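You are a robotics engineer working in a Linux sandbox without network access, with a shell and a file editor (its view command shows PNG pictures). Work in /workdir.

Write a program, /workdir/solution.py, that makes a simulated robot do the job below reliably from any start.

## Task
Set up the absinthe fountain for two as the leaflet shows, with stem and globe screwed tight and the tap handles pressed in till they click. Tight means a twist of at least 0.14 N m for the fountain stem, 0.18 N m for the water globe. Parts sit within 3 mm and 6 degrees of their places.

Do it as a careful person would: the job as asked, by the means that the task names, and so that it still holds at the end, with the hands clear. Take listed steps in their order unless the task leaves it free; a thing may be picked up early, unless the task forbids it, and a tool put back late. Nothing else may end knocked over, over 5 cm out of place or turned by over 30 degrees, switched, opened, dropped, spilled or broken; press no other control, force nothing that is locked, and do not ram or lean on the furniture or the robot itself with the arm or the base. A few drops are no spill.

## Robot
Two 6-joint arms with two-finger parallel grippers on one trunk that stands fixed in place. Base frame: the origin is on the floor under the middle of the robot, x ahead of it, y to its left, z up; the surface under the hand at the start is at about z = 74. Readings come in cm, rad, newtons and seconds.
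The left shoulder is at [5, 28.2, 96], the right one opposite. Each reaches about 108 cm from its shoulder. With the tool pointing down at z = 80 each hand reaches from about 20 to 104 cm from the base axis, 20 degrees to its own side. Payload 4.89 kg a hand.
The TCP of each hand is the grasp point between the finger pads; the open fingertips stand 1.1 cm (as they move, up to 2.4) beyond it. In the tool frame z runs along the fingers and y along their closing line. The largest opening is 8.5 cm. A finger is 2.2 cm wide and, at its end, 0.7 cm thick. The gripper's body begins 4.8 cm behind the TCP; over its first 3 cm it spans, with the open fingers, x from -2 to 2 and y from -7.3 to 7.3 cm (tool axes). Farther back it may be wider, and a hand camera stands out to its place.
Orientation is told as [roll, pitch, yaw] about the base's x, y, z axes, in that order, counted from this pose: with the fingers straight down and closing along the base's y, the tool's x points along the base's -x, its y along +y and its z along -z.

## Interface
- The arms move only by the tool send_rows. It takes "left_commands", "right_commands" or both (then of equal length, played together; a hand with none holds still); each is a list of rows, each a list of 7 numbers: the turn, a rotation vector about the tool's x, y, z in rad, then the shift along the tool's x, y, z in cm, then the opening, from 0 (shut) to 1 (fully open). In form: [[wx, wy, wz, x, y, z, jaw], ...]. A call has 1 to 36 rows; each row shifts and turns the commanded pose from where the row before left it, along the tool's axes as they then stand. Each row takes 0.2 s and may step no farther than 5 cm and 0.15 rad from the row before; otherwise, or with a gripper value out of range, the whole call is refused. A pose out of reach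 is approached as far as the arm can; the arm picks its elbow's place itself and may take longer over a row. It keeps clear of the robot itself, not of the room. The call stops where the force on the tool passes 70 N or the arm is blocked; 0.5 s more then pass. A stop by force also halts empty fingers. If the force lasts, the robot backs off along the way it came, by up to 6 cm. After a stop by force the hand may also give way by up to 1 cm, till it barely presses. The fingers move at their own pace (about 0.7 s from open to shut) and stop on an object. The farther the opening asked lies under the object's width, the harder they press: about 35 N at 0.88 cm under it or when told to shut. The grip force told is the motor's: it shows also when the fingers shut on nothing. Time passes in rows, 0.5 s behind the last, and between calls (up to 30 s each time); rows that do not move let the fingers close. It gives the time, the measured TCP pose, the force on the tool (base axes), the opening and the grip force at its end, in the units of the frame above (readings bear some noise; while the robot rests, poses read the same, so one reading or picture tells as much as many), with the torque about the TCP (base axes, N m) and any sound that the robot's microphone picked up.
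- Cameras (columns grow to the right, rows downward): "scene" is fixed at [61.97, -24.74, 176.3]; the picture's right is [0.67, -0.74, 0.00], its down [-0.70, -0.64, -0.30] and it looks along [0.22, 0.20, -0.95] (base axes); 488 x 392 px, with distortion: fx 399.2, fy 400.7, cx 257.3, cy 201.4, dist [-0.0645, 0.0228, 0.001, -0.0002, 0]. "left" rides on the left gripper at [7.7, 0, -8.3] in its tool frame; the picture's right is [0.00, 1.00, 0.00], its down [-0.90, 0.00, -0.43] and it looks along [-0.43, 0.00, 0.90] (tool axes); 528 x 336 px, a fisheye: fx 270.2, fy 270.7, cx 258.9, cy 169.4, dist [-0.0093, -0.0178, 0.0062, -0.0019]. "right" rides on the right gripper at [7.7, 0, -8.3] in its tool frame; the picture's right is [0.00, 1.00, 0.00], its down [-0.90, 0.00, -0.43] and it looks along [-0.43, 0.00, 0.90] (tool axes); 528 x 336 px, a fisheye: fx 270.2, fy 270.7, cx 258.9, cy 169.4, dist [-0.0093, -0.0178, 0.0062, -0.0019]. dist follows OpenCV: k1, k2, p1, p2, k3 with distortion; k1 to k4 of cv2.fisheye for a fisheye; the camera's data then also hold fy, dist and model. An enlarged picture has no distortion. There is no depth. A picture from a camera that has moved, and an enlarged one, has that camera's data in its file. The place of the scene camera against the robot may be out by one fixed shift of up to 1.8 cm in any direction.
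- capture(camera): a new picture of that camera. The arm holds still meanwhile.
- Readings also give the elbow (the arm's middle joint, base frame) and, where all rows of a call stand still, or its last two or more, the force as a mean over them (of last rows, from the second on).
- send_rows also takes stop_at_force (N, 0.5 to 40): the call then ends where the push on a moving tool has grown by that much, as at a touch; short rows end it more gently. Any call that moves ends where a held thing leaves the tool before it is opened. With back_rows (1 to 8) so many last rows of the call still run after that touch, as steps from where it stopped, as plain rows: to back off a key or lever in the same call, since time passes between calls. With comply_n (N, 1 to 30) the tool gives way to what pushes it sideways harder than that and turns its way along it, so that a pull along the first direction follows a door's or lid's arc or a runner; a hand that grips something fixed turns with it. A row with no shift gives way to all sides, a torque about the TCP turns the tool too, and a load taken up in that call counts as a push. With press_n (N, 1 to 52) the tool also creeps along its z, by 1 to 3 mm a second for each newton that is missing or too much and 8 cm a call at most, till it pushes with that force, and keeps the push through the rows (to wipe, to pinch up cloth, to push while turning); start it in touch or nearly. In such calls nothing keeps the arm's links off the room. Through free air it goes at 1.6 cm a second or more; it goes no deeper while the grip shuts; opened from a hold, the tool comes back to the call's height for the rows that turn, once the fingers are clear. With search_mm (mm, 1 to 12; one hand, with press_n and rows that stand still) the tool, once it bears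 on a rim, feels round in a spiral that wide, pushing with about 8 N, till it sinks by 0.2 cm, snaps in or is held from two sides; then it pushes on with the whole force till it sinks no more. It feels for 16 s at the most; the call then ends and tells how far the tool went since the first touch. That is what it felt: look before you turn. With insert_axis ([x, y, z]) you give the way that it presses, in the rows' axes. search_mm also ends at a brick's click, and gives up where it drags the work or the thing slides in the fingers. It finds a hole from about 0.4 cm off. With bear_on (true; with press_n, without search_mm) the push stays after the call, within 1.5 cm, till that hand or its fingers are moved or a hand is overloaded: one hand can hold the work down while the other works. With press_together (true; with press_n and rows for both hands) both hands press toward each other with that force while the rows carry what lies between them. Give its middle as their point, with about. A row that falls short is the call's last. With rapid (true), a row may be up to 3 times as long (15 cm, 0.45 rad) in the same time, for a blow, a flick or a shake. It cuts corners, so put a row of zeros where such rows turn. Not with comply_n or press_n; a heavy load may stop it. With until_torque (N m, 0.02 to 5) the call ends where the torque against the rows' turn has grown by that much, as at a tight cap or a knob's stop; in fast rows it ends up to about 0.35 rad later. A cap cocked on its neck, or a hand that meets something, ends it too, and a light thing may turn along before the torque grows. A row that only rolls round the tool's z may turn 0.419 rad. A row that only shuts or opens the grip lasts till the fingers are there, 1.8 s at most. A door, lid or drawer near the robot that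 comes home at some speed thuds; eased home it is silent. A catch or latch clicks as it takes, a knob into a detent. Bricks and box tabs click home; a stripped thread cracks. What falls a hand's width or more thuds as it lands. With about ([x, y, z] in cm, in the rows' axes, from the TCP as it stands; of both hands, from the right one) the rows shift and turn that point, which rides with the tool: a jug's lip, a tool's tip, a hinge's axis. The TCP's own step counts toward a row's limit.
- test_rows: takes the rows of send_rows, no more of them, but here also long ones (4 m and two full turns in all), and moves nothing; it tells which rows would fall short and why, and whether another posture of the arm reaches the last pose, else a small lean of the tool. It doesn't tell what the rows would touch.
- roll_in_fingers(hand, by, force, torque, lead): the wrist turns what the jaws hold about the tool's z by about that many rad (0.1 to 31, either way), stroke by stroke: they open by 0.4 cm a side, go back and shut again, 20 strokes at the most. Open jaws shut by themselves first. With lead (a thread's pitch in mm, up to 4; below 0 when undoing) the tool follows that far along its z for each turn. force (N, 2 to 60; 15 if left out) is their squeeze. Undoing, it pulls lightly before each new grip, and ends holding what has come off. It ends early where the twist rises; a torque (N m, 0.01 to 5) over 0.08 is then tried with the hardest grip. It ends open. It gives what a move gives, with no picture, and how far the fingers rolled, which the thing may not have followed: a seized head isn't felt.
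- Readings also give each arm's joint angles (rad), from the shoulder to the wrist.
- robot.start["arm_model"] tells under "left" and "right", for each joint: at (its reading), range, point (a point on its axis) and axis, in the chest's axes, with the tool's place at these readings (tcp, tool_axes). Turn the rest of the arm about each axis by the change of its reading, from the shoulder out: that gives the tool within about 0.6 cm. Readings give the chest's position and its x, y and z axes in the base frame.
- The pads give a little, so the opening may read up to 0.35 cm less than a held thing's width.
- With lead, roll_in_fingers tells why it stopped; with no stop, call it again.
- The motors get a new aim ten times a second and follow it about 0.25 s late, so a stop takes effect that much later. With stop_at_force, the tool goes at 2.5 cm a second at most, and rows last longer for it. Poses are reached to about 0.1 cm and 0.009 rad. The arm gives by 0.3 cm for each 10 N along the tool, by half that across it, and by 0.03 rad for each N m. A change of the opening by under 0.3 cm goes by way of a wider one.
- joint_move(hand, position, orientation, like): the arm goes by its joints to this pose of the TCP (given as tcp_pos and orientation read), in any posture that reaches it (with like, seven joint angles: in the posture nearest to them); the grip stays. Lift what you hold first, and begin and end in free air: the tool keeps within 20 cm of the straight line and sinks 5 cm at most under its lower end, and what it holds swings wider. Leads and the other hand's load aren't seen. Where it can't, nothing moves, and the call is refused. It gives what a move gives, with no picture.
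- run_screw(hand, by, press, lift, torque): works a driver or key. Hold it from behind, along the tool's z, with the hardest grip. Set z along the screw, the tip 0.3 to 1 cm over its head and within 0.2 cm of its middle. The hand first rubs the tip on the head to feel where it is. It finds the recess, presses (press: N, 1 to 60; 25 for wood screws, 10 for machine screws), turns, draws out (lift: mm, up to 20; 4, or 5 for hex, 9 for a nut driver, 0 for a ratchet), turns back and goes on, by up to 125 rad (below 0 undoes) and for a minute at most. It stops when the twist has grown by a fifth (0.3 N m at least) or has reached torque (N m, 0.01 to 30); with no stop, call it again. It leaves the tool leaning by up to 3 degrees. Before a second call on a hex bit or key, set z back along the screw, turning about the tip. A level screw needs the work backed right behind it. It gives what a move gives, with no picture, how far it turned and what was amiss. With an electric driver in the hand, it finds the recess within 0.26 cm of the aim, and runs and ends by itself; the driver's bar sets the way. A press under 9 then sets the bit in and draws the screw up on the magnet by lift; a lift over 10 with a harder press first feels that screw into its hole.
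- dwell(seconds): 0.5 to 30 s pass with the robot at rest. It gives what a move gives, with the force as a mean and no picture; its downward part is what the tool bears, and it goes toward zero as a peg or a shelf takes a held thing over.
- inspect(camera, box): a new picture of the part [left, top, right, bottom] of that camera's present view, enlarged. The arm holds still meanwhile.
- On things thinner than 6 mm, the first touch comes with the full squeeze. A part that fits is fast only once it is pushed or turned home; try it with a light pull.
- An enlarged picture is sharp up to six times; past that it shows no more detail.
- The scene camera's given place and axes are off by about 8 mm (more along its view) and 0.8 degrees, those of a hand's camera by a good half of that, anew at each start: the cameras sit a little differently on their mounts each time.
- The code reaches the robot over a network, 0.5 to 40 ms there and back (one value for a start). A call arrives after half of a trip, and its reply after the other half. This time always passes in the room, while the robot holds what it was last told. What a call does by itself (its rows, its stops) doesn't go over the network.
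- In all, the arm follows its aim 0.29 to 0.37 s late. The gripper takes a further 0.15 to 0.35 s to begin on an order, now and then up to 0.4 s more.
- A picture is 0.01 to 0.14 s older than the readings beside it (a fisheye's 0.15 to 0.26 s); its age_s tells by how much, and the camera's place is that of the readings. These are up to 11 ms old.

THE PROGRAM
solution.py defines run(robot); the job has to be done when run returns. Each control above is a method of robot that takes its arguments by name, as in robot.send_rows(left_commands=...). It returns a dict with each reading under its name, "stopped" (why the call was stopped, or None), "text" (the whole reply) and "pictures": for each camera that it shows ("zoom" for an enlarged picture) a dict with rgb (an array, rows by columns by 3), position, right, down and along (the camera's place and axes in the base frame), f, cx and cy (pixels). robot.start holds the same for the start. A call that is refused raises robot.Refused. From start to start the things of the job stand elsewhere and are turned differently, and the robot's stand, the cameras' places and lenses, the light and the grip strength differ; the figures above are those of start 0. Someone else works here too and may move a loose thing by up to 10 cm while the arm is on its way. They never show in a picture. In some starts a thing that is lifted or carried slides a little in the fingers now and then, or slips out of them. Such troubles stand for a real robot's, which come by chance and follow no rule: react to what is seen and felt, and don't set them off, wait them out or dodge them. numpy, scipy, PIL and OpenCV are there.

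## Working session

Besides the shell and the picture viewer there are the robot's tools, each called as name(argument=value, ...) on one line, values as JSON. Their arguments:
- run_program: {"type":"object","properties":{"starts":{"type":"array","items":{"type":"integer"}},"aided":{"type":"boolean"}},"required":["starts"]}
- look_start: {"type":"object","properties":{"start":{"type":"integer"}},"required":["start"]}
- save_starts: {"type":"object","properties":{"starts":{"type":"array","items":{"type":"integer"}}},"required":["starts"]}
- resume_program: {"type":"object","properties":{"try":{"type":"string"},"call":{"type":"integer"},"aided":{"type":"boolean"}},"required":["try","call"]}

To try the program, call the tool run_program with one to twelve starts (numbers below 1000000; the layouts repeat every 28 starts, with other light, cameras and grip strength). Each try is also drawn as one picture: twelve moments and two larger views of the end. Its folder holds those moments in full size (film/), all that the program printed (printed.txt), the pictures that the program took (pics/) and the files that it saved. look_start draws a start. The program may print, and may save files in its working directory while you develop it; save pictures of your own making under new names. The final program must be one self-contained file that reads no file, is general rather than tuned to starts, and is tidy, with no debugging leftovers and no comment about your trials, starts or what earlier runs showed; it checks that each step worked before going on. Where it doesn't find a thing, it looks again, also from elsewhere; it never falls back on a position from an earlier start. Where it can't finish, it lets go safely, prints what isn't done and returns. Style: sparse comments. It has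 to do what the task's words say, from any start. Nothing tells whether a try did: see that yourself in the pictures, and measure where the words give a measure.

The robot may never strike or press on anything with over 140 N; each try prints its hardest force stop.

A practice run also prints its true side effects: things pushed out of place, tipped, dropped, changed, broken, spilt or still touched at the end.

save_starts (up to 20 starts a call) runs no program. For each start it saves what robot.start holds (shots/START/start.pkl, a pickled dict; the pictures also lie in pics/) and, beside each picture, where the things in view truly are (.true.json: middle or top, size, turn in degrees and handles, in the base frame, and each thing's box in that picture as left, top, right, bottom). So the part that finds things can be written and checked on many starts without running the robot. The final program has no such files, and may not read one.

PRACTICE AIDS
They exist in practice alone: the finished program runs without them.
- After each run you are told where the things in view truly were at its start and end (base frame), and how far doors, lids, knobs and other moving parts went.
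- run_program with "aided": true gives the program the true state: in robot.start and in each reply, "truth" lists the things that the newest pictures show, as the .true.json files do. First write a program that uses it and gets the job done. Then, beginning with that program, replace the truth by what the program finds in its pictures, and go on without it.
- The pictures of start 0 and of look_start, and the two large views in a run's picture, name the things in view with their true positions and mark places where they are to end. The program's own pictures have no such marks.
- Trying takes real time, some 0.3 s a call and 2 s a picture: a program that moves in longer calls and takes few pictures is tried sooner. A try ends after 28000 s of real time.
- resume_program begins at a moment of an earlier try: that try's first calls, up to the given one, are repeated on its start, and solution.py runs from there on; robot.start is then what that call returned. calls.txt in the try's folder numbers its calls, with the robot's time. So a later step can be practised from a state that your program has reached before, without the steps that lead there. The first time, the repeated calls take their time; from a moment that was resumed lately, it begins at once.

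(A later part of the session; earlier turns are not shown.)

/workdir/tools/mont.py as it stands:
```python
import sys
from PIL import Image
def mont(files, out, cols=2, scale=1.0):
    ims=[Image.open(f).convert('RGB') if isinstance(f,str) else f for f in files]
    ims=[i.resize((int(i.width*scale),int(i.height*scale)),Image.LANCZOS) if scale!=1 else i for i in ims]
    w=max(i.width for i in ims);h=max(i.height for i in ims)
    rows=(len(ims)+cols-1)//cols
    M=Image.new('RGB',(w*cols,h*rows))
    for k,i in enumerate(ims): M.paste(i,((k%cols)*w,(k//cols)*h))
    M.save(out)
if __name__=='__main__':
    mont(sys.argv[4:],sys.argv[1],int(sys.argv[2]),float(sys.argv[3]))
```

```bash
cd /workdir; P=runs/038_start94/pics; python tools/mont.py view/c94.png 4 0.75 $P/686_zoom.png $P/687_zoom.png $P/690_zoom.png $P/691_zoom.png $P/696_zoom.png $P/697_zoom.png $P/726_zoom.png $P/727_zoom.png; cat /tmp/rp.py; cat src/g_vision.py
```

```text
import os
os.environ['OMP_NUM_THREADS']='1'
exec(open('/workdir/tools/dev.py').read())
def told_mounts(n):
    st=pickle.load(open(f'/workdir/shots/{n}/start.pkl','rb'))
    return {h:inv(tool_pose(st,h))@View(st['pictures'][h],h).told for h in HANDS}
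def names(run): return sorted((f[:-5] for f in os.listdir(f'/workdir/runs/{run}/pics') if f.endswith('.json') and 'true' not in f),key=lambda f:int(f.split('_')[0]))
def rawview(run,name,TM,cam=None):
    pic=json.load(open(f'/workdir/runs/{run}/pics/{name}.json')); pic['rgb']=np.array(Image.open(f'/workdir/runs/{run}/pics/{name}.png').convert('RGB'))
    cam=cam or name.split('_')[1]; v=View(pic,cam); v.name=name
    if cam!='scene': v.tool=v.told@inv(TM[cam]); v.T=v.tool@MOUNT
    return v
def survey_views(run,TM):
    N=[n for n in names(run) if not n.startswith('000')]
    V=[rawview(run,n,TM) for n in N[:7]]
    for a,b in zip(V[0:6:2],V[1:6:2]):
        for u,o in ((a,b),(b,a)):
            arm=Arm(o.camera); arm.T=o.tool; u.others=arm.parts()
    C=[rawview(run,n,TM,'left' if k<6 else 'right') for k,n in enumerate(N[7:19])]
    return V[:6],V[6],[v for v in C if 'zoom' not in v.name],[v for v in C if 'zoom' in v.name]
def surveyed(run,TM):
    V,S,W,C=survey_views(run,TM); w=World(); w.table=find_table(V+[S])
    yaws = yaw_of(w.table) + np.radians(np.arange(-125, -54, 5))
    w.things+=[find(w,V,'leaflet',2,[STANDS],2,yaws=yaws)[0][1]]
    base=find(w,V,'base',1.2,[STANDS],2)[0][1]; w.things.append(base)
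    calibrate(w,V,[base],0.8); calibrate(w,V+W+C,[base],0.6)
    return w,V+W,C
def pic_calls(run):
    L=[l.split() for l in open(f'/workdir/runs/{run}/calls.txt')]
    return dict(zip([n for n in names(run) if not n.startswith('000')],[(int(l[0]),float(l[1])) for l in L if l[3] in('capture','inspect')]))


# ---------------------------------------------------------------- finding things and measuring their poses

def find_table(views):
    origin, side = vec(-30, -120), 240
    grid = np.dstack([*(np.indices((side, side)) + origin[:, None, None]), np.full((side, side), TABLE_Z)])
    blue, seen = np.zeros((2, side, side))
    for view in views:
        at, shows = view.pixels(view.project(grid))
        shows &= (grid - view.T[:3, 3]) @ view.T[:3, 2] > 5
        seen += shows
        blue += shows & view.layer(table_blue).ravel()[at]
    votes = np.where(blue > 0.3 * seen, 1, -0.3 * (seen > 0)).astype(np.float32)
    best = -np.inf, None
    for yaw in np.radians(np.arange(-130, 50)):
        R, c = rot_z(yaw)[:2, :2], vec(side, side) / 2
        M = np.c_[R[::-1, ::-1], c - R[::-1, ::-1] @ c]
        upright = cv2.warpAffine(votes, M, (side, side), flags=cv2.INTER_LINEAR | cv2.WARP_INVERSE_MAP)
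        score = cv2.GaussianBlur(cv2.blur(upright, tuple(int(n) + 1 for n in TABLE_SIZE[::-1])), (0, 0), 1)
        if score.max() > best[0]:
            p = R @ (np.unravel_index(score.argmax(), score.shape) - c) + c + origin
            best = score.max(), pose((*p, TABLE_Z), rot_z(yaw))
    return best[1] if best[0] > 0.35 else None


def resting(shape, tilt=(0, 0, 0), z=TABLE_Z):
    """The shape tilted and set down at height z, with its middle over the origin."""
    R = rot(tilt)
    return pose((*-(R @ shape.middle)[:2], z - (shape.skin @ R[2]).min()), R)


def sketch(shape, key):
    if key not in shape.sketches:
        azimuth, rise = key % 24 * math.pi / 12, (key // 24 - 5.5) * math.pi / 12
        P, D = shape.edges(shape.middle + 45 * (math.cos(rise) * heading(azimuth) + math.sin(rise) * UP))
        P, D = (P, D) if len(P) else (shape.middle[None], UP[None])
        pick = np.linspace(0, len(P) - 1, 56).astype(int)
        shape.sketches[key] = np.stack([P[pick], P[pick] + 0.1 * D[pick]]).reshape(-1, 3).astype(np.float32)
    return shape.sketches[key]


def edge_score(views, shape, R, p, slop):
    """How well the pictures' edges agree with the shape at each of many poses."""
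    total, count = np.zeros(len(p)), np.full(len(p), 30.0)
    for view in views:
        eye = np.einsum("nji,nj->ni", R, view.T[:3, 3] - p) - shape.middle
        rise = np.clip(np.arcsin(unit(eye)[:, 2]) * 12 / math.pi + 6, 0, 11).astype(int)
        keys, which = np.unique(np.round(np.arctan2(eye[:, 1], eye[:, 0]) * 12 / math.pi).astype(int) % 24 + 24 * rise,
                                return_inverse=True)
        sketches = np.array([sketch(shape, k) for k in keys])
        maps = view.layer(edge_maps, int(np.clip(round(slop * view.scale(p.mean(0))), 1, 12)))
        for k in range(0, len(p), 1500):
            part, C = slice(k, k + 1500), view.T[:3, :3]
            Q = sketches[which[part]] @ (R[part].transpose(0, 2, 1) @ C) + ((p[part] - view.T[:3, 3]) @ C)[:, None]
            uv, ahead = np.split(view.lens(Q), 2, 1)
            at, shows = view.pixels(uv)
            across = np.round(np.arctan2((uv - ahead)[..., 0], (ahead - uv)[..., 1]) * 8 / math.pi).astype(int) % 8
            total[part] += (maps[at, across] * shows).sum(1)
            count[part] += shows.sum(1)
    return total / count / 70


def covered(views, P, slop):
    """Whether hardly any picture shows bare table through the points."""
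    through, seen = np.zeros((2, len(P)), int)
    for view in views:
        at, shows = view.pixels(view.project(P))
        through += shows & view.layer(bare_table, 1 + int(slop * view.scale(P.mean(0))))[at]
        seen += shows
    return through <= 0.15 * seen


def well_seen(world, views, P):
    """Whether some picture shows the points steeply enough and with the table behind them."""
    seen = np.zeros(len(P), bool)
    for view in views:
        eye = view.T[:3, 3]
        behind = eye + (P - eye) * (eye[2] - TABLE_Z) / np.maximum(eye[2] - P[:, 2:], 0.1)
        seen |= view.pixels(view.project(P))[1] & (world.from_rim(behind) > 1.5) & (unit(eye - P)[:, 2] > 0.55)
    return seen


def candidates(world, views, kind, rest, cells, step, count, yaws=None):
    """The likeliest poses of a shape that rests over one of the cells, with their scores."""
    shape = SHAPES[kind]
    skin = apply(rest, shape.skin)
    upright = abs(rest[2, 2]) > 0.999
    reach = np.hypot(skin[:, 0], skin[:, 1]).max()
    if yaws is None:
        span = 2 * math.pi / (max(shape.turns, 1) if upright else 1)
        yaws = [0.0] if upright and not shape.turns else np.arange(0, span, min(1.2 * step / reach, 0.4))
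    outer = skin[spread(skin, 12)]
    probes, slop = (apply(rest, shape.core), 0.8 + step / 2) if shape.core else (outer, 0.4 * step)
    anchors = cells + UP * min(apply(rest, shape.middle)[2], skin[:, 2].min() + 2.5)
    cells = cells[covered(views, anchors, 1.5 if shape.core else step) & well_seen(world, views, anchors)]
    turns = np.array([rot_z(a) for a in yaws])
    cell, turn = (a.ravel() for a in np.indices((len(cells), len(yaws))))
    misses = np.zeros(len(cell))
    for k, point in enumerate(probes):
        if len(cell):
            misses = misses + ~covered(views, cells[cell] + (turns @ point)[turn], slop)
            keep = misses <= 0.15 * k + 0.5
            cell, turn, misses = cell[keep], turn[keep], misses[keep]
    for point in [*outer, apply(rest, shape.middle)]:
        if len(cell):
            P = cells[cell] + (turns @ point)[turn]
            keep = world.distance(P, np.full(len(P), 0.1), floor=False) > -0.1 - step / 2
            keep &= world.from_rim(P) > (-0.4 if world.one("base") else -3)
            cell, turn = cell[keep], turn[keep]
    if not len(cell):
        return []
    p, R = cells[cell], turns[turn]
    origin, R = p + R @ rest[:3, 3], R @ rest[:3, :3]
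    score = edge_score(views, shape, R, origin, 0.6 * step)
    found = []
    while len(found) < count and score.max() > 0.1:
        k = score.argmax()
        found.append((score[k], pose(origin[k], R[k])))
        alike = np.einsum("nij,ij->n", R, R[k]) > (1 if shape.turns < 2 and len(yaws) > 1 else -9)
        score[(np.linalg.norm(p - p[k], axis=1) < 0.4 * reach + 2 * step) & alike] = 0
    return found


def spread(P, count):
    """The numbers of some points that lie far apart."""
    chosen, far = [], np.linalg.norm(P - P.mean(0), axis=1)
    for _ in range(count):
        chosen.append(far.argmax())
        gap = np.linalg.norm(P - P[chosen[-1]], axis=1)
        far = np.minimum(far, gap) if len(chosen) > 1 else gap
    return chosen


def table_cells(world, step, centre=None, reach=0.0):
    """A grid over the part of the table that is not behind the leaflet."""
    P = apply(world.table, np.mgrid[-35:35:step, -53:53:step, 0:1].reshape(3, -1).T) * [1, 1, 0]
    keep = world.from_rim(P) > 0.5
    if centre is not None:
        keep &= np.linalg.norm(P[:, :2] - centre[:2], axis=1) < reach
    for leaflet in world.all("leaflet"):
        Q = apply(inv(leaflet.T), P)
        keep &= (Q[:, 1] < -0.5) | (np.abs(Q[:, 0]) > 22 + 0.15 * Q[:, 1])
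    return P[keep]


def outline(world, view, thing):
    """The thing's edge points that this picture shows, in the thing's frame."""
    eye = view.T[:3, 3]
    step = max(0.5 * thing.shape.step, 3 / view.scale(thing.middle()))
    P, D = thing.shape.edges(apply(inv(thing.T), eye), step)
    W = apply(thing.T, P)
    shows = view.pixels(view.project(W), np.linalg.norm(W - eye, axis=1))[1] & ((W - eye) @ view.T[:3, 2] > 1)
    P, D, W = P[shows], D[shows], W[shows]
    way = unit(eye - thing.middle())
    for blocker in world.things:
        ahead = (blocker.middle() - thing.middle()) @ way
        aside = norm(blocker.middle() - thing.middle() - max(ahead, 0) * way)
        if blocker is not thing and aside < blocker.shape.radius + thing.shape.radius and len(W):
            ways = np.arange(max(0.25, ahead - blocker.shape.radius - thing.shape.radius),
                             ahead + blocker.shape.radius + thing.shape.radius, 0.25 + 0.03 * blocker.shape.radius)
            probes = (W[:, None] + unit(eye - W)[:, None] * ways[:, None]).reshape(-1, 3)
            shows = (blocker.distance(probes, 0.05).reshape(len(W), -1) > 0).all(1)
            P, D, W = P[shows], D[shows], W[shows]
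    return P, D


def match_edges(view, P, D, width):
    """For edge points: the way to the picture's edge in cm, how sure that is, and its gradient by the point."""
    Q = (P - view.T[:3, 3]) @ view.T[:3, :3]
    uv = view.lens(Q)
    J = np.stack([view.lens(Q + 0.01 * e) - uv for e in np.eye(3)], -1) / 0.01
    t = np.einsum("nij,nj->ni", J, D @ view.T[:3, :3])
    scale = view.scale(P.mean(0))
    facing = np.linalg.norm(t, axis=1) > 0.15 * scale
    t = unit(t + 1e-9)
    n = t[:, ::-1] * [1, -1]
    sigma = max(width * scale, 1.0)
    blur = 0.8 * 2 ** int(np.clip(math.log2(sigma / 2.2), 0, 3))
    half = math.ceil(2.5 * sigma / blur) + 2
    offsets, sides = np.arange(-half, half + 1) * blur, vec(-2, 0, 2) * blur
    at = uv[:, None, None] + t[:, None, None] * sides[:, None, None] + n[:, None, None] * offsets[:, None]
    at = at.reshape(len(P), -1, 2).astype(np.float32)
    L = cv2.remap(view.layer(smooth, blur), at, None, cv2.INTER_LINEAR, borderMode=cv2.BORDER_REPLICATE)
    L = L.reshape(len(P), 3, -1, 3) / LEVELS
    across = np.linalg.norm((L[:, :, 2:] - L[:, :, :-2]).mean(1), axis=-1) / 3.46
    lengthwise = np.linalg.norm(L[:, 2, 1:-1] - L[:, 0, 1:-1], axis=-1) / 6.93
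    a, b, c = across[:, :-2], across[:, 1:-1], across[:, 2:]
    d = offsets[2:-2] + blur * 0.5 * (a - c) / np.minimum(a - 2 * b + c, -1e-6)
    clear = np.maximum(b - 1.5 * lengthwise[:, 1:-1] - 0.006, 0) * ((b >= a) & (b >= c))
    clear = clear / (clear + 0.025)
    k = np.arange(len(P)), (clear * np.exp(-0.5 * np.minimum((d / sigma) ** 2, 50))).argmax(1)
    sure = clear[k] * facing * view.pixels(uv, np.linalg.norm(Q, axis=1))[1]
    return np.where(sure > 0, d[k], 0) / scale, sure, np.einsum("ni,nij->nj", n, J) / scale, Q, sigma / scale


def narrowing(widest, finest=0.035):
    return [*np.geomspace(widest, finest, 2 + int(2.2 * math.log(widest / finest))), finest]


def edge_terms(view, thing, edges, width):
    """Weighted misses of a thing's edges, with their gradients by the camera's and the thing's small moves."""
    P = apply(thing.T, edges[0])
    miss, sure, g, Q, width = match_edges(view, P, edges[1] @ thing.T[:3, :3].T, width)
    noise = math.hypot(0.6 * width, 0.0015 * norm(thing.middle() - view.T[:3, 3]))
    weight = np.sqrt(sure / (1 + (miss / (1.2 * width)) ** 2) * min(1, 30 / len(P)))[:, None] / noise
    support = (sure * np.exp(-0.5 * (miss / (1.5 * width)) ** 2)).sum()
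    return weight[:, 0] * miss, -weight * np.c_[g, np.cross(Q, g)], weight * (g @ view.T[:3, :3].T), P, support


def fit(world, views, thing, freedom, widest, frame=None, fewest=0):
    """Moves the thing onto its edges. freedom: how far it may shift and turn along and about the frame's axes.
    Returns the share of its edge points, or of the fewest that ought to show, that the pictures bear out."""
    frame = pose(thing.middle()) if frame is None else frame
    start, x, share = thing.T, np.zeros(6), 0.0
    for k, width in enumerate(narrowing(widest)):
        if k in (0, 3):
            seen = [(view, edges) for view in views for edges in [outline(world, view, thing)] if len(edges[0]) > 5]
        A = np.diag(1 / np.square(freedom))
        b, support, count = -A @ x, 0.0, 0
        for view, edges in seen:
            miss, _, g, P, borne = edge_terms(view, thing, edges, width)
            J = np.c_[g @ frame[:3, :3], np.cross(P - frame[:3, 3], g) @ frame[:3, :3]]
            A, b, support, count = A + J.T @ J, b + J.T @ miss, support + borne, count + len(P)
        x, share = x + np.linalg.solve(A, b), support / (10 + max(count, fewest))
        thing.T = frame @ pose(x[:3], rot(x[3:])) @ inv(frame) @ start
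    return share


def measure(world, views, thing, freedom, frame=None, widest=0.3, turns=(), axis=UP):
    """Like fit, but where the match is poor it also starts from poses round the expected one.
    turns: angles about the given axis of the frame to start from as well."""
    frame = pose(thing.middle()) if frame is None else frame
    strides = np.where(freedom > [0.25] * 3 + [0.1] * 3, [2 * widest] * 3 + [0.2] * 3, 0)
    if thing.shape.turns == 0 and tilt_of(inv(frame) @ thing.T) < 0.2:
        strides[5] = 0
    axes = np.diag(strides)[strides > 0]
    diagonals = [a + sign * b for a, b in itertools.combinations(axes[:2], 2) for sign in (1, -1)]
    turns = np.outer(turns, np.r_[0, 0, 0, axis])
    start, best = thing.T, (0.0, 0.0, thing.T)
    fewest = 0.9 * sum(len(outline(world, view, thing)[0]) for view in views)
    for x in [np.zeros(6), *[sign * x for x in [*axes, *diagonals, *turns] for sign in (1, -1)]]:
        thing.T = frame @ pose(x[:3], rot(x[3:])) @ inv(frame) @ start
        share = fit(world, views, thing, freedom, widest, frame, fewest)
        if share > FAINT and share - 0.07 * x.any() > best[0]:
            best = share - 0.07 * x.any(), share, thing.T
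        if share > PLAIN:
            break
    thing.T = best[2]
    return best[1]


def register(world, view, thing):
    """Shifts the picture's camera till the thing shows just where it is taken to be."""
    T = thing.T
    if fit(world, [view], thing, vec(0.15, 0.15, 0.15, 1e-4, 1e-4, 1e-4), 0.1) > FAINT:
        view.T = T @ inv(thing.T) @ view.T
    thing.T = T


FAINT, CLEAR, PLAIN = 0.23, 0.31, 0.5
FLAT, LYING = vec(3, 3, 0.02, 0.002, 0.002, 0.5), vec(3, 3, 0.1, 0.03, 0.03, 0.5)
LEANING = vec(1, 1, 1, 0.4, 0.4, 0.4)


def leaning(world, views, guess):
    """The best match near a guess among poses of any tilt and height, with its score."""
    rng, shape, count = np.random.default_rng(0), guess.shape, 6000
    R, middle = guess.T[None, :3, :3], guess.middle()[None]
    outer, floors = shape.skin[spread(shape.skin, 14)] - shape.middle, [t for t in world.things if t.kind in FLOORS]
    for reach in (1.0, 0.5, 0.25):
        k = rng.integers(len(R), size=count)
        R = Rotation.from_rotvec(rng.normal(0, 2.2 * reach ** 1.5 / shape.radius, (count, 3))).as_matrix() @ R[k]
        middle = middle[k] + rng.normal(0, 0.6 * reach, (count, 3))
        P = (middle[:, None] + outer @ R.transpose(0, 2, 1)).reshape(-1, 3)
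        depth = -world.but(floor=TABLE_Z).distance(P, np.zeros(len(P)), floors).reshape(count, -1).min(1)
        sunk = depth > 0.3 * reach
        score = edge_score(views, shape, R, middle - R @ shape.middle, 0.4 * reach) - sunk
        best = np.argsort(-score)[:60]
        R, middle = R[best], middle[best]
    things = [Thing(guess.kind, pose(middle[k] - R[k] @ shape.middle, R[k])) for k in range(0, 12, 3)]
    scores = [0.65 * fit(world, views, thing, LEANING, 0.25) + 0.35 * score.max() - 0.05 for thing in things]
    return max(scores), things[np.argmax(scores)]


def calibrate(world, views, things, widest):
    """Fits the hand cameras' mounts, the scene camera's pose and the things' places to each other."""
    cameras = sorted({view.camera for view in views})
    spans = [vec(1.5, 1.5, 1.5, 0.02, 0.02, 0.02) if c == "scene" else vec(0.6, 0.6, 0.8, 0.012, 0.012, 0.012)
             for c in cameras]
    freedom = np.concatenate(spans + [FLAT] * len(things))
    x, starts = np.zeros(len(freedom)), [thing.T for thing in things]
    for k, view in enumerate(next(v for v in views if v.camera == c) for c in cameras):
        D = inv(view.told) @ view.T if view.tool is None else inv(MOUNT) @ world.arms[view.camera].mount
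        x[6 * k:6 * k + 6] = *D[:3, 3], *rotvec(D[:3, :3])
    for k, width in enumerate(np.repeat(narrowing(widest), 2)):
        if k in (0, 6):
            seen = [(view, j, edges) for view in views for j, thing in enumerate(things)
                    for edges in [outline(world, view, thing)] if len(edges[0]) > 5]
        A = np.diag(1 / freedom ** 2)
        b = -A @ x
        for view, j, edges in seen:
            miss, by_camera, g, P, _ = edge_terms(view, things[j], edges, width)
            J = np.c_[by_camera, g, np.cross(P - things[j].T[:3, 3], g)]
            columns = np.r_[6 * cameras.index(view.camera) + np.arange(6), 6 * (len(cameras) + j) + np.arange(6)]
            A[np.ix_(columns, columns)] += J.T @ J
            b[columns] += J.T @ miss
        x = x + np.linalg.solve(A, b)
        moves = [pose(part[:3], rot(part[3:])) for part in x.reshape(-1, 6)]
        for view in views:
            D = moves[cameras.index(view.camera)]
            if view.tool is None:
                view.T = view.told @ D
            else:
                world.arms[view.camera].mount = MOUNT @ D
                view.T = view.tool @ MOUNT @ D
        for thing, T, D in zip(things, starts, moves[len(cameras):]):
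            thing.T = pose(T[:3, 3] + D[:3, 3], D[:3, :3] @ T[:3, :3])
```

View /workdir/view/c94.png

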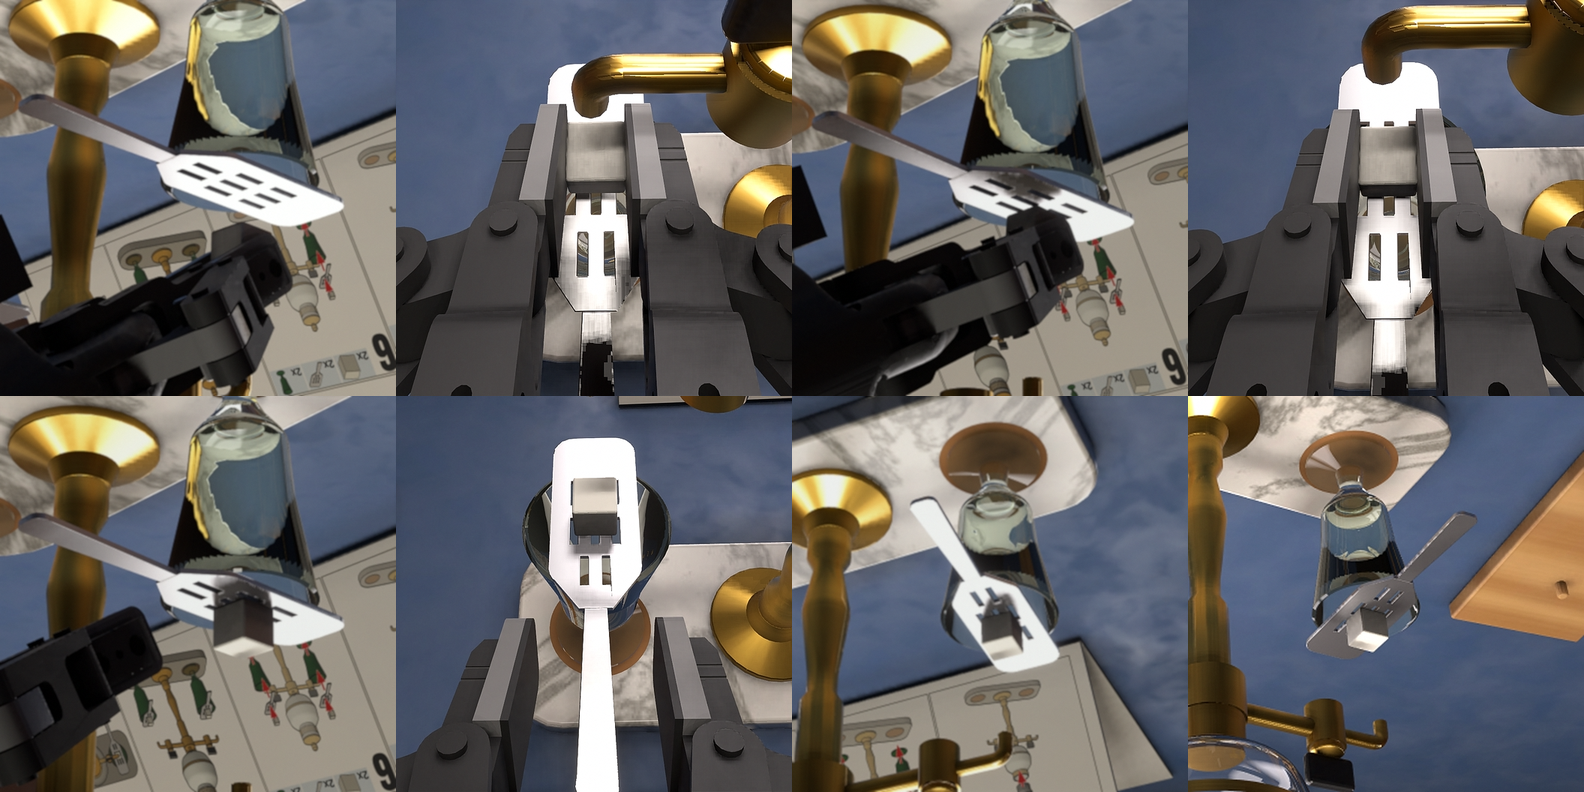

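run_program(starts=[54,55,58,59,61,62])

```text
start 54: the program ran to its end; ended at 1350 s after 672 calls; force stops 0; side effects: none; picture: runs/039_start54/film.png
truly, at the start (base frame, cm): fountain base middle [90.2, 3.0, 76.6], turned 95.0 degrees; tap crossbar middle [69.0, 8.2, 75.1], turned 48.0 degrees; ice basket middle [64.5, -7.9, 75.9], turned 66.0 degrees; fountain lid middle [74.2, -5.7, 76.0], turned 6.0 degrees; absinthe glass middle [89.0, -35.1, 79.3], turned -103.0 degrees; slotted spoon middle [62.9, -23.0, 75.3], turned -95.0 degrees; sugar cube middle [94.0, -17.9, 74.8], turned -63.0 degrees; absinthe glass middle [92.7, -26.6, 79.3], turned 93.0 degrees; slotted spoon middle [69.7, -23.7, 75.3], turned -95.0 degrees; sugar cube middle [86.0, -18.1, 74.8], turned -51.0 degrees; fountain stem middle [74.7, 30.2, 84.3], turned 2.0 degrees; tap handle middle [75.6, 43.4, 75.9], turned 103.0 degrees; tap handle middle [89.6, 21.6, 75.9], turned 173.0 degrees; water globe middle [88.0, 32.0, 81.9], turned 11.0 degrees; spoon rest middle [66.2, -23.6, 74.6], turned -95.0 degrees; drying block middle [63.8, 31.0, 75.0], turned -90.0 degrees
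truly, at the end (base frame, cm): fountain base middle [84.3, 6.3, 76.6], turned 90.0 degrees; tap crossbar middle [84.3, 6.2, 94.1], turned 92.0 degrees; ice basket middle [84.3, 6.4, 107.7], turned 6.0 degrees; fountain lid middle [84.3, 6.3, 110.9], turned -24.0 degrees; absinthe glass middle [84.3, 16.0, 81.1], turned -131.0 degrees; slotted spoon middle [86.9, 16.0, 86.5], turned 1.0 degrees; sugar cube middle [84.1, 16.0, 87.4], turned -179.0 degrees; absinthe glass middle [84.3, -3.4, 81.1], turned 179.0 degrees; slotted spoon middle [87.1, -3.4, 86.5], turned 1.0 degrees; sugar cube middle [84.4, -3.5, 87.4], turned 1.0 degrees; fountain stem middle [84.3, 6.3, 87.2], turned 31.0 degrees; tap handle middle [84.1, 12.6, 95.5], turned -88.0 degrees; tap handle middle [84.4, -0.2, 95.5], turned 91.0 degrees; water globe middle [84.3, 6.3, 102.0], turned 44.0 degrees
The fountain is set up.

start 55: the program ran to its end; ended at 1371 s after 718 calls; force stops 0; side effects: none; picture: runs/039_start55/film.png
truly, at the start (base frame, cm): fountain base middle [92.1, 3.3, 76.6], turned 93.0 degrees; tap crossbar middle [75.8, 8.4, 75.1], turned -85.0 degrees; ice basket middle [70.5, -9.2, 75.9], turned 177.0 degrees; fountain lid middle [81.2, -8.6, 76.0], turned 6.0 degrees; absinthe glass middle [86.8, -19.0, 79.3], turned 63.0 degrees; slotted spoon middle [69.2, -29.2, 75.3], turned -75.0 degrees; sugar cube middle [73.3, -15.9, 74.8], turned -44.0 degrees; absinthe glass middle [102.1, -27.4, 79.3], turned 170.0 degrees; slotted spoon middle [75.8, -27.4, 75.3], turned -75.0 degrees; sugar cube middle [80.4, -16.0, 74.8], turned -92.0 degrees; fountain stem middle [77.8, 26.8, 84.3], turned -2.0 degrees; tap handle middle [85.6, 37.4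, 75.9], turned -97.0 degrees; tap handle middle [65.5, -0.8, 75.9], turned 47.0 degrees; water globe middle [88.8, 26.4, 81.9], turned -2.0 degrees; spoon rest middle [72.6, -28.6, 74.6], turned -75.0 degrees; drying block middle [68.8, 26.0, 75.0], turned -90.0 degrees
truly, at the end (base frame, cm): fountain base middle [92.1, 3.3, 76.6], turned 93.0 degrees; tap crossbar middle [92.1, 3.2, 94.1], turned -88.0 degrees; ice basket middle [92.0, 3.3, 107.7], turned 133.0 degrees; fountain lid middle [92.0, 3.3, 110.9], turned -22.0 degrees; absinthe glass middle [92.5, -6.4, 81.1], turned 101.0 degrees; slotted spoon middle [94.3, 13.2, 86.5], turned 3.0 degrees; sugar cube middle [91.6, 13.0, 87.4], turned -89.0 degrees; absinthe glass middle [91.6, 13.1, 81.1], turned 172.0 degrees; slotted spoon middle [95.2, -6.2, 86.5], turned 3.0 degrees; sugar cube middle [92.5, -6.3, 87.4], turned 3.0 degrees; fountain stem middle [92.1, 3.3, 87.2], turned 32.0 degrees; tap handle middle [91.8, 9.6, 95.5], turned -88.0 degrees; tap handle middle [92.4, -3.2, 95.5], turned 92.0 degrees; water globe middle [92.1, 3.3, 102.0], turned 13.0 degrees
The fountain is set up.

start 58: the program ran to its end; ended at 1312 s after 654 calls; force stops 0; side effects: none; picture: runs/039_start58/film.png
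truly, at the start (base frame, cm): fountain base middle [88.0, 8.0, 76.6], turned -90.0 degrees; tap crossbar middle [73.1, 14.7, 75.1], turned 130.0 degrees; ice basket middle [66.1, 0.9, 75.9], turned 168.0 degrees; fountain lid middle [100.5, 1.9, 76.0], turned -171.0 degrees; absinthe glass middle [87.6, -22.7, 79.3], turned 102.0 degrees; slotted spoon middle [71.5, -17.7, 75.3], turned -120.0 degrees; sugar cube middle [81.7, -9.4, 74.8], turned 11.0 degrees; absinthe glass middle [99.4, -12.1, 79.3], turned 122.0 degrees; slotted spoon middle [77.4, -21.0, 75.3], turned -120.0 degrees; sugar cube middle [92.7, -30.2, 74.8], turned 90.0 degrees; fountain stem middle [85.6, 33.5, 84.3], turned -1.0 degrees; tap handle middle [68.9, 27.0, 75.9], turned -73.0 degrees; tap handle middle [77.5, 33.6, 75.9], turned -1.0 degrees; water globe middle [106.3, 30.4, 80.7], turned -68.0 degrees; spoon rest middle [74.3, -19.6, 74.6], turned -120.0 degrees; drying block middle [68.8, 36.0, 75.0], turned -90.0 degrees
truly, at the end (base frame, cm): fountain base middle [88.0, 8.0, 76.6], turned -90.0 degrees; tap crossbar middle [88.0, 7.9, 94.1], turned 91.0 degrees; ice basket middle [88.0, 8.0, 107.7], turned 134.0 degrees; fountain lid middle [88.1, 8.0, 110.9], turned -72.0 degrees; absinthe glass middle [88.0, 17.7, 81.1], turned 94.0 degrees; slotted spoon middle [85.4, 17.7, 86.5], turned 180.0 degrees; sugar cube middle [87.8, -1.7, 87.4], turned 89.0 degrees; absinthe glass middle [87.9, -1.6, 81.1], turned 148.0 degrees; slotted spoon middle [85.2, -1.7, 86.5], turned 180.0 degrees; sugar cube middle [88.1, 17.7, 87.4], turned -1.0 degrees; fountain stem middle [88.0, 8.0, 87.2], turned 26.0 degrees; tap handle middle [88.1, 1.5, 95.5], turned 92.0 degrees; tap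 handle middle [87.9, 14.3, 95.5], turned -89.0 degrees; water globe middle [88.0, 8.0, 102.0], turned -43.0 degrees
The fountain is set up.

start 59: the program ran to its end; ended at 1356 s after 700 calls; force stops 0; side effects: none; picture: runs/039_start59/film.png
truly, at the start (base frame, cm): fountain base middle [84.8, -4.0, 76.6], turned -85.0 degrees; tap crossbar middle [64.0, 9.1, 75.1], turned 87.0 degrees; ice basket middle [71.4, 10.6, 75.9], turned 170.0 degrees; fountain lid middle [69.4, -12.3, 76.0], turned -20.0 degrees; absinthe glass middle [86.0, -27.9, 79.3], turned 116.0 degrees; slotted spoon middle [64.2, -32.6, 75.3], turned -78.0 degrees; sugar cube middle [98.2, -14.4, 74.8], turned 75.0 degrees; absinthe glass middle [97.5, -28.5, 79.3], turned 47.0 degrees; slotted spoon middle [70.8, -31.2, 75.3], turned -78.0 degrees; sugar cube middle [71.5, -3.7, 74.8], turned 170.0 degrees; fountain stem middle [83.3, 19.3, 84.3], turned 22.0 degrees; tap handle middle [59.3, 35.2, 75.9], turned 113.0 degrees; tap handle middle [60.0, -13.0, 75.9], turned 24.0 degrees; water globe middle [94.8, 18.7, 81.9], turned -77.0 degrees; spoon rest middle [67.6, -32.1, 74.6], turned -78.0 degrees; drying block middle [63.8, 26.0, 75.0], turned -90.0 degrees
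truly, at the end (base frame, cm): fountain base middle [85.0, -3.9, 76.6], turned -86.0 degrees; tap crossbar middle [85.0, -4.0, 94.1], turned 94.0 degrees; ice basket middle [85.0, -3.9, 107.7], turned 173.0 degrees; fountain lid middle [85.1, -3.9, 110.9], turned 21.0 degrees; absinthe glass middle [85.7, -13.5, 81.1], turned 150.0 degrees; slotted spoon middle [81.7, 5.5, 86.5], turned -176.0 degrees; sugar cube middle [85.5, -13.6, 87.4], turned 94.0 degrees; absinthe glass middle [84.3, 5.7, 81.1], turned 20.0 degrees; slotted spoon middle [83.0, -13.8, 86.5], turned -176.0 degrees; sugar cube middle [84.2, 5.8, 87.4], turned 95.0 degrees; fountain stem middle [85.0, -4.0, 87.2], turned 54.0 degrees; tap handle middle [84.6, 2.3, 95.5], turned -86.0 degrees; tap handle middle [85.4, -10.4, 95.5], turned 96.0 degrees; water globe middle [85.0, -4.0, 102.0], turned -59.0 degrees; back bar lamp switch rocker middle [67.0, 58.5, 119.3], turned to 7.0 degrees (shut -7.0, open 7.0)
truly, parts that move: back bar lamp switch rocker turns from -7 (shut) to 7 (open) degrees: 7 at the start, 7 to 7 on the way, 7 at the end
The fountain is set up.

start 61: the program ran to its end; ended at 1632 s after 806 calls; force stops 0; side effects: none; picture: runs/039_start61/film.png
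truly, at the start (base frame, cm): fountain base middle [83.6, 6.1, 76.6], turned -97.0 degrees; tap crossbar middle [69.8, 17.4, 75.1], turned -82.0 degrees; ice basket middle [61.7, 0.5, 75.9], turned 101.0 degrees; fountain lid middle [70.8, -0.2, 76.0], turned -21.0 degrees; absinthe glass middle [77.3, -21.8, 79.3], turned -168.0 degrees; slotted spoon middle [62.6, -16.6, 75.3], turned -85.0 degrees; sugar cube middle [83.4, -30.1, 74.8], turned -45.0 degrees; absinthe glass middle [88.7, -15.8, 79.3], turned -112.0 degrees; slotted spoon middle [69.4, -15.9, 75.3], turned -85.0 degrees; sugar cube middle [94.1, 4.3, 74.8], turned 131.0 degrees; fountain stem middle [84.0, 35.3, 84.3], turned -2.0 degrees; tap handle middle [93.7, 44.0, 75.9], turned 169.0 degrees; tap handle middle [84.5, 26.1, 75.9], turned -99.0 degrees; water globe middle [93.3, 30.5, 81.9], turned 1.0 degrees; spoon rest middle [66.1, -16.5, 74.6], turned -85.0 degrees; drying block middle [63.8, 36.0, 75.0], turned -90.0 degrees
truly, at the end (base frame, cm): fountain base middle [83.5, 6.0, 76.6], turned -97.0 degrees; tap crossbar middle [83.4, 6.0, 94.1], turned 83.0 degrees; ice basket middle [83.5, 6.1, 107.7], turned 35.0 degrees; fountain lid middle [83.5, 6.2, 110.9], turned -62.0 degrees; absinthe glass middle [82.3, -3.5, 81.1], turned -112.0 degrees; slotted spoon middle [84.9, -3.9, 86.5], turned -7.0 degrees; sugar cube middle [82.3, -3.5, 87.4], turned -5.0 degrees; absinthe glass middle [84.6, 15.7, 81.1], turned -144.0 degrees; slotted spoon middle [87.2, 15.4, 86.5], turned -6.0 degrees; sugar cube middle [84.6, 15.7, 87.4], turned -8.0 degrees; fountain stem middle [83.5, 6.0, 87.2], turned 22.0 degrees; tap handle middle [82.7, -0.4, 95.5], turned 83.0 degrees; tap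 handle middle [84.2, 12.3, 95.5], turned -105.0 degrees; water globe middle [83.5, 6.0, 102.0], turned 9.0 degrees
Not done: handle

start 62: the program ran to its end; ended at 1499 s after 754 calls; force stops 0; side effects: none; picture: runs/039_start62/film.png
truly, at the start (base frame, cm): fountain base middle [95.1, 4.4, 76.6], turned 76.0 degrees; tap crossbar middle [69.8, 9.5, 75.1], turned -87.0 degrees; ice basket middle [86.9, -18.9, 75.9], turned -167.0 degrees; fountain lid middle [78.5, 10.8, 76.0], turned -27.0 degrees; absinthe glass middle [93.7, -33.9, 79.3], turned -155.0 degrees; slotted spoon middle [69.1, -25.4, 75.3], turned -98.0 degrees; sugar cube middle [84.3, -33.3, 74.8], turned -166.0 degrees; absinthe glass middle [73.2, -10.2, 79.3], turned -172.0 degrees; slotted spoon middle [75.9, -26.3, 75.3], turned -98.0 degrees; sugar cube middle [71.7, -38.0, 74.8], turned -62.0 degrees; fountain stem middle [80.2, 33.8, 84.3], turned -2.0 degrees; tap handle middle [63.9, 17.3, 75.9], turned -51.0 degrees; tap handle middle [65.6, 43.4, 75.9], turned 131.0 degrees; water globe middle [93.0, 41.7, 80.7], turned 178.0 degrees; drying block middle [68.8, 31.0, 75.0], turned -90.0 degrees; peg board middle [86.7, 33.6, 75.1], turned -92.0 degrees
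truly, at the end (base frame, cm): fountain base middle [95.4, 4.6, 76.6], turned 76.0 degrees; tap crossbar middle [95.4, 4.6, 94.1], turned -103.0 degrees; ice basket middle [95.3, 4.6, 107.7], turned -150.0 degrees; fountain lid middle [95.3, 4.7, 110.9], turned -81.0 degrees; absinthe glass middle [93.2, -4.9, 81.1], turned -143.0 degrees; slotted spoon middle [95.8, -5.6, 86.5], turned -13.0 degrees; absinthe glass middle [97.7, 13.9, 81.1], turned 121.0 degrees; slotted spoon middle [100.4, 13.3, 86.5], turned -14.0 degrees; sugar cube middle [93.1, -4.8, 87.4], turned -14.0 degrees; fountain stem middle [95.4, 4.6, 87.2], turned 2.0 degrees; tap handle middle [96.8, 10.8, 95.5], turned -105.0 degrees; tap handle middle [93.9, -1.6, 95.5], turned 82.0 degrees; water globe middle [95.4, 4.6, 102.0], turned 166.0 degrees
truly, parts that move: back bar lamp switch rocker turns from -7 (shut) to 7 (open) degrees: 7 at the start, 7 to 7 on the way, 7 at the end
The fountain is set up.
```

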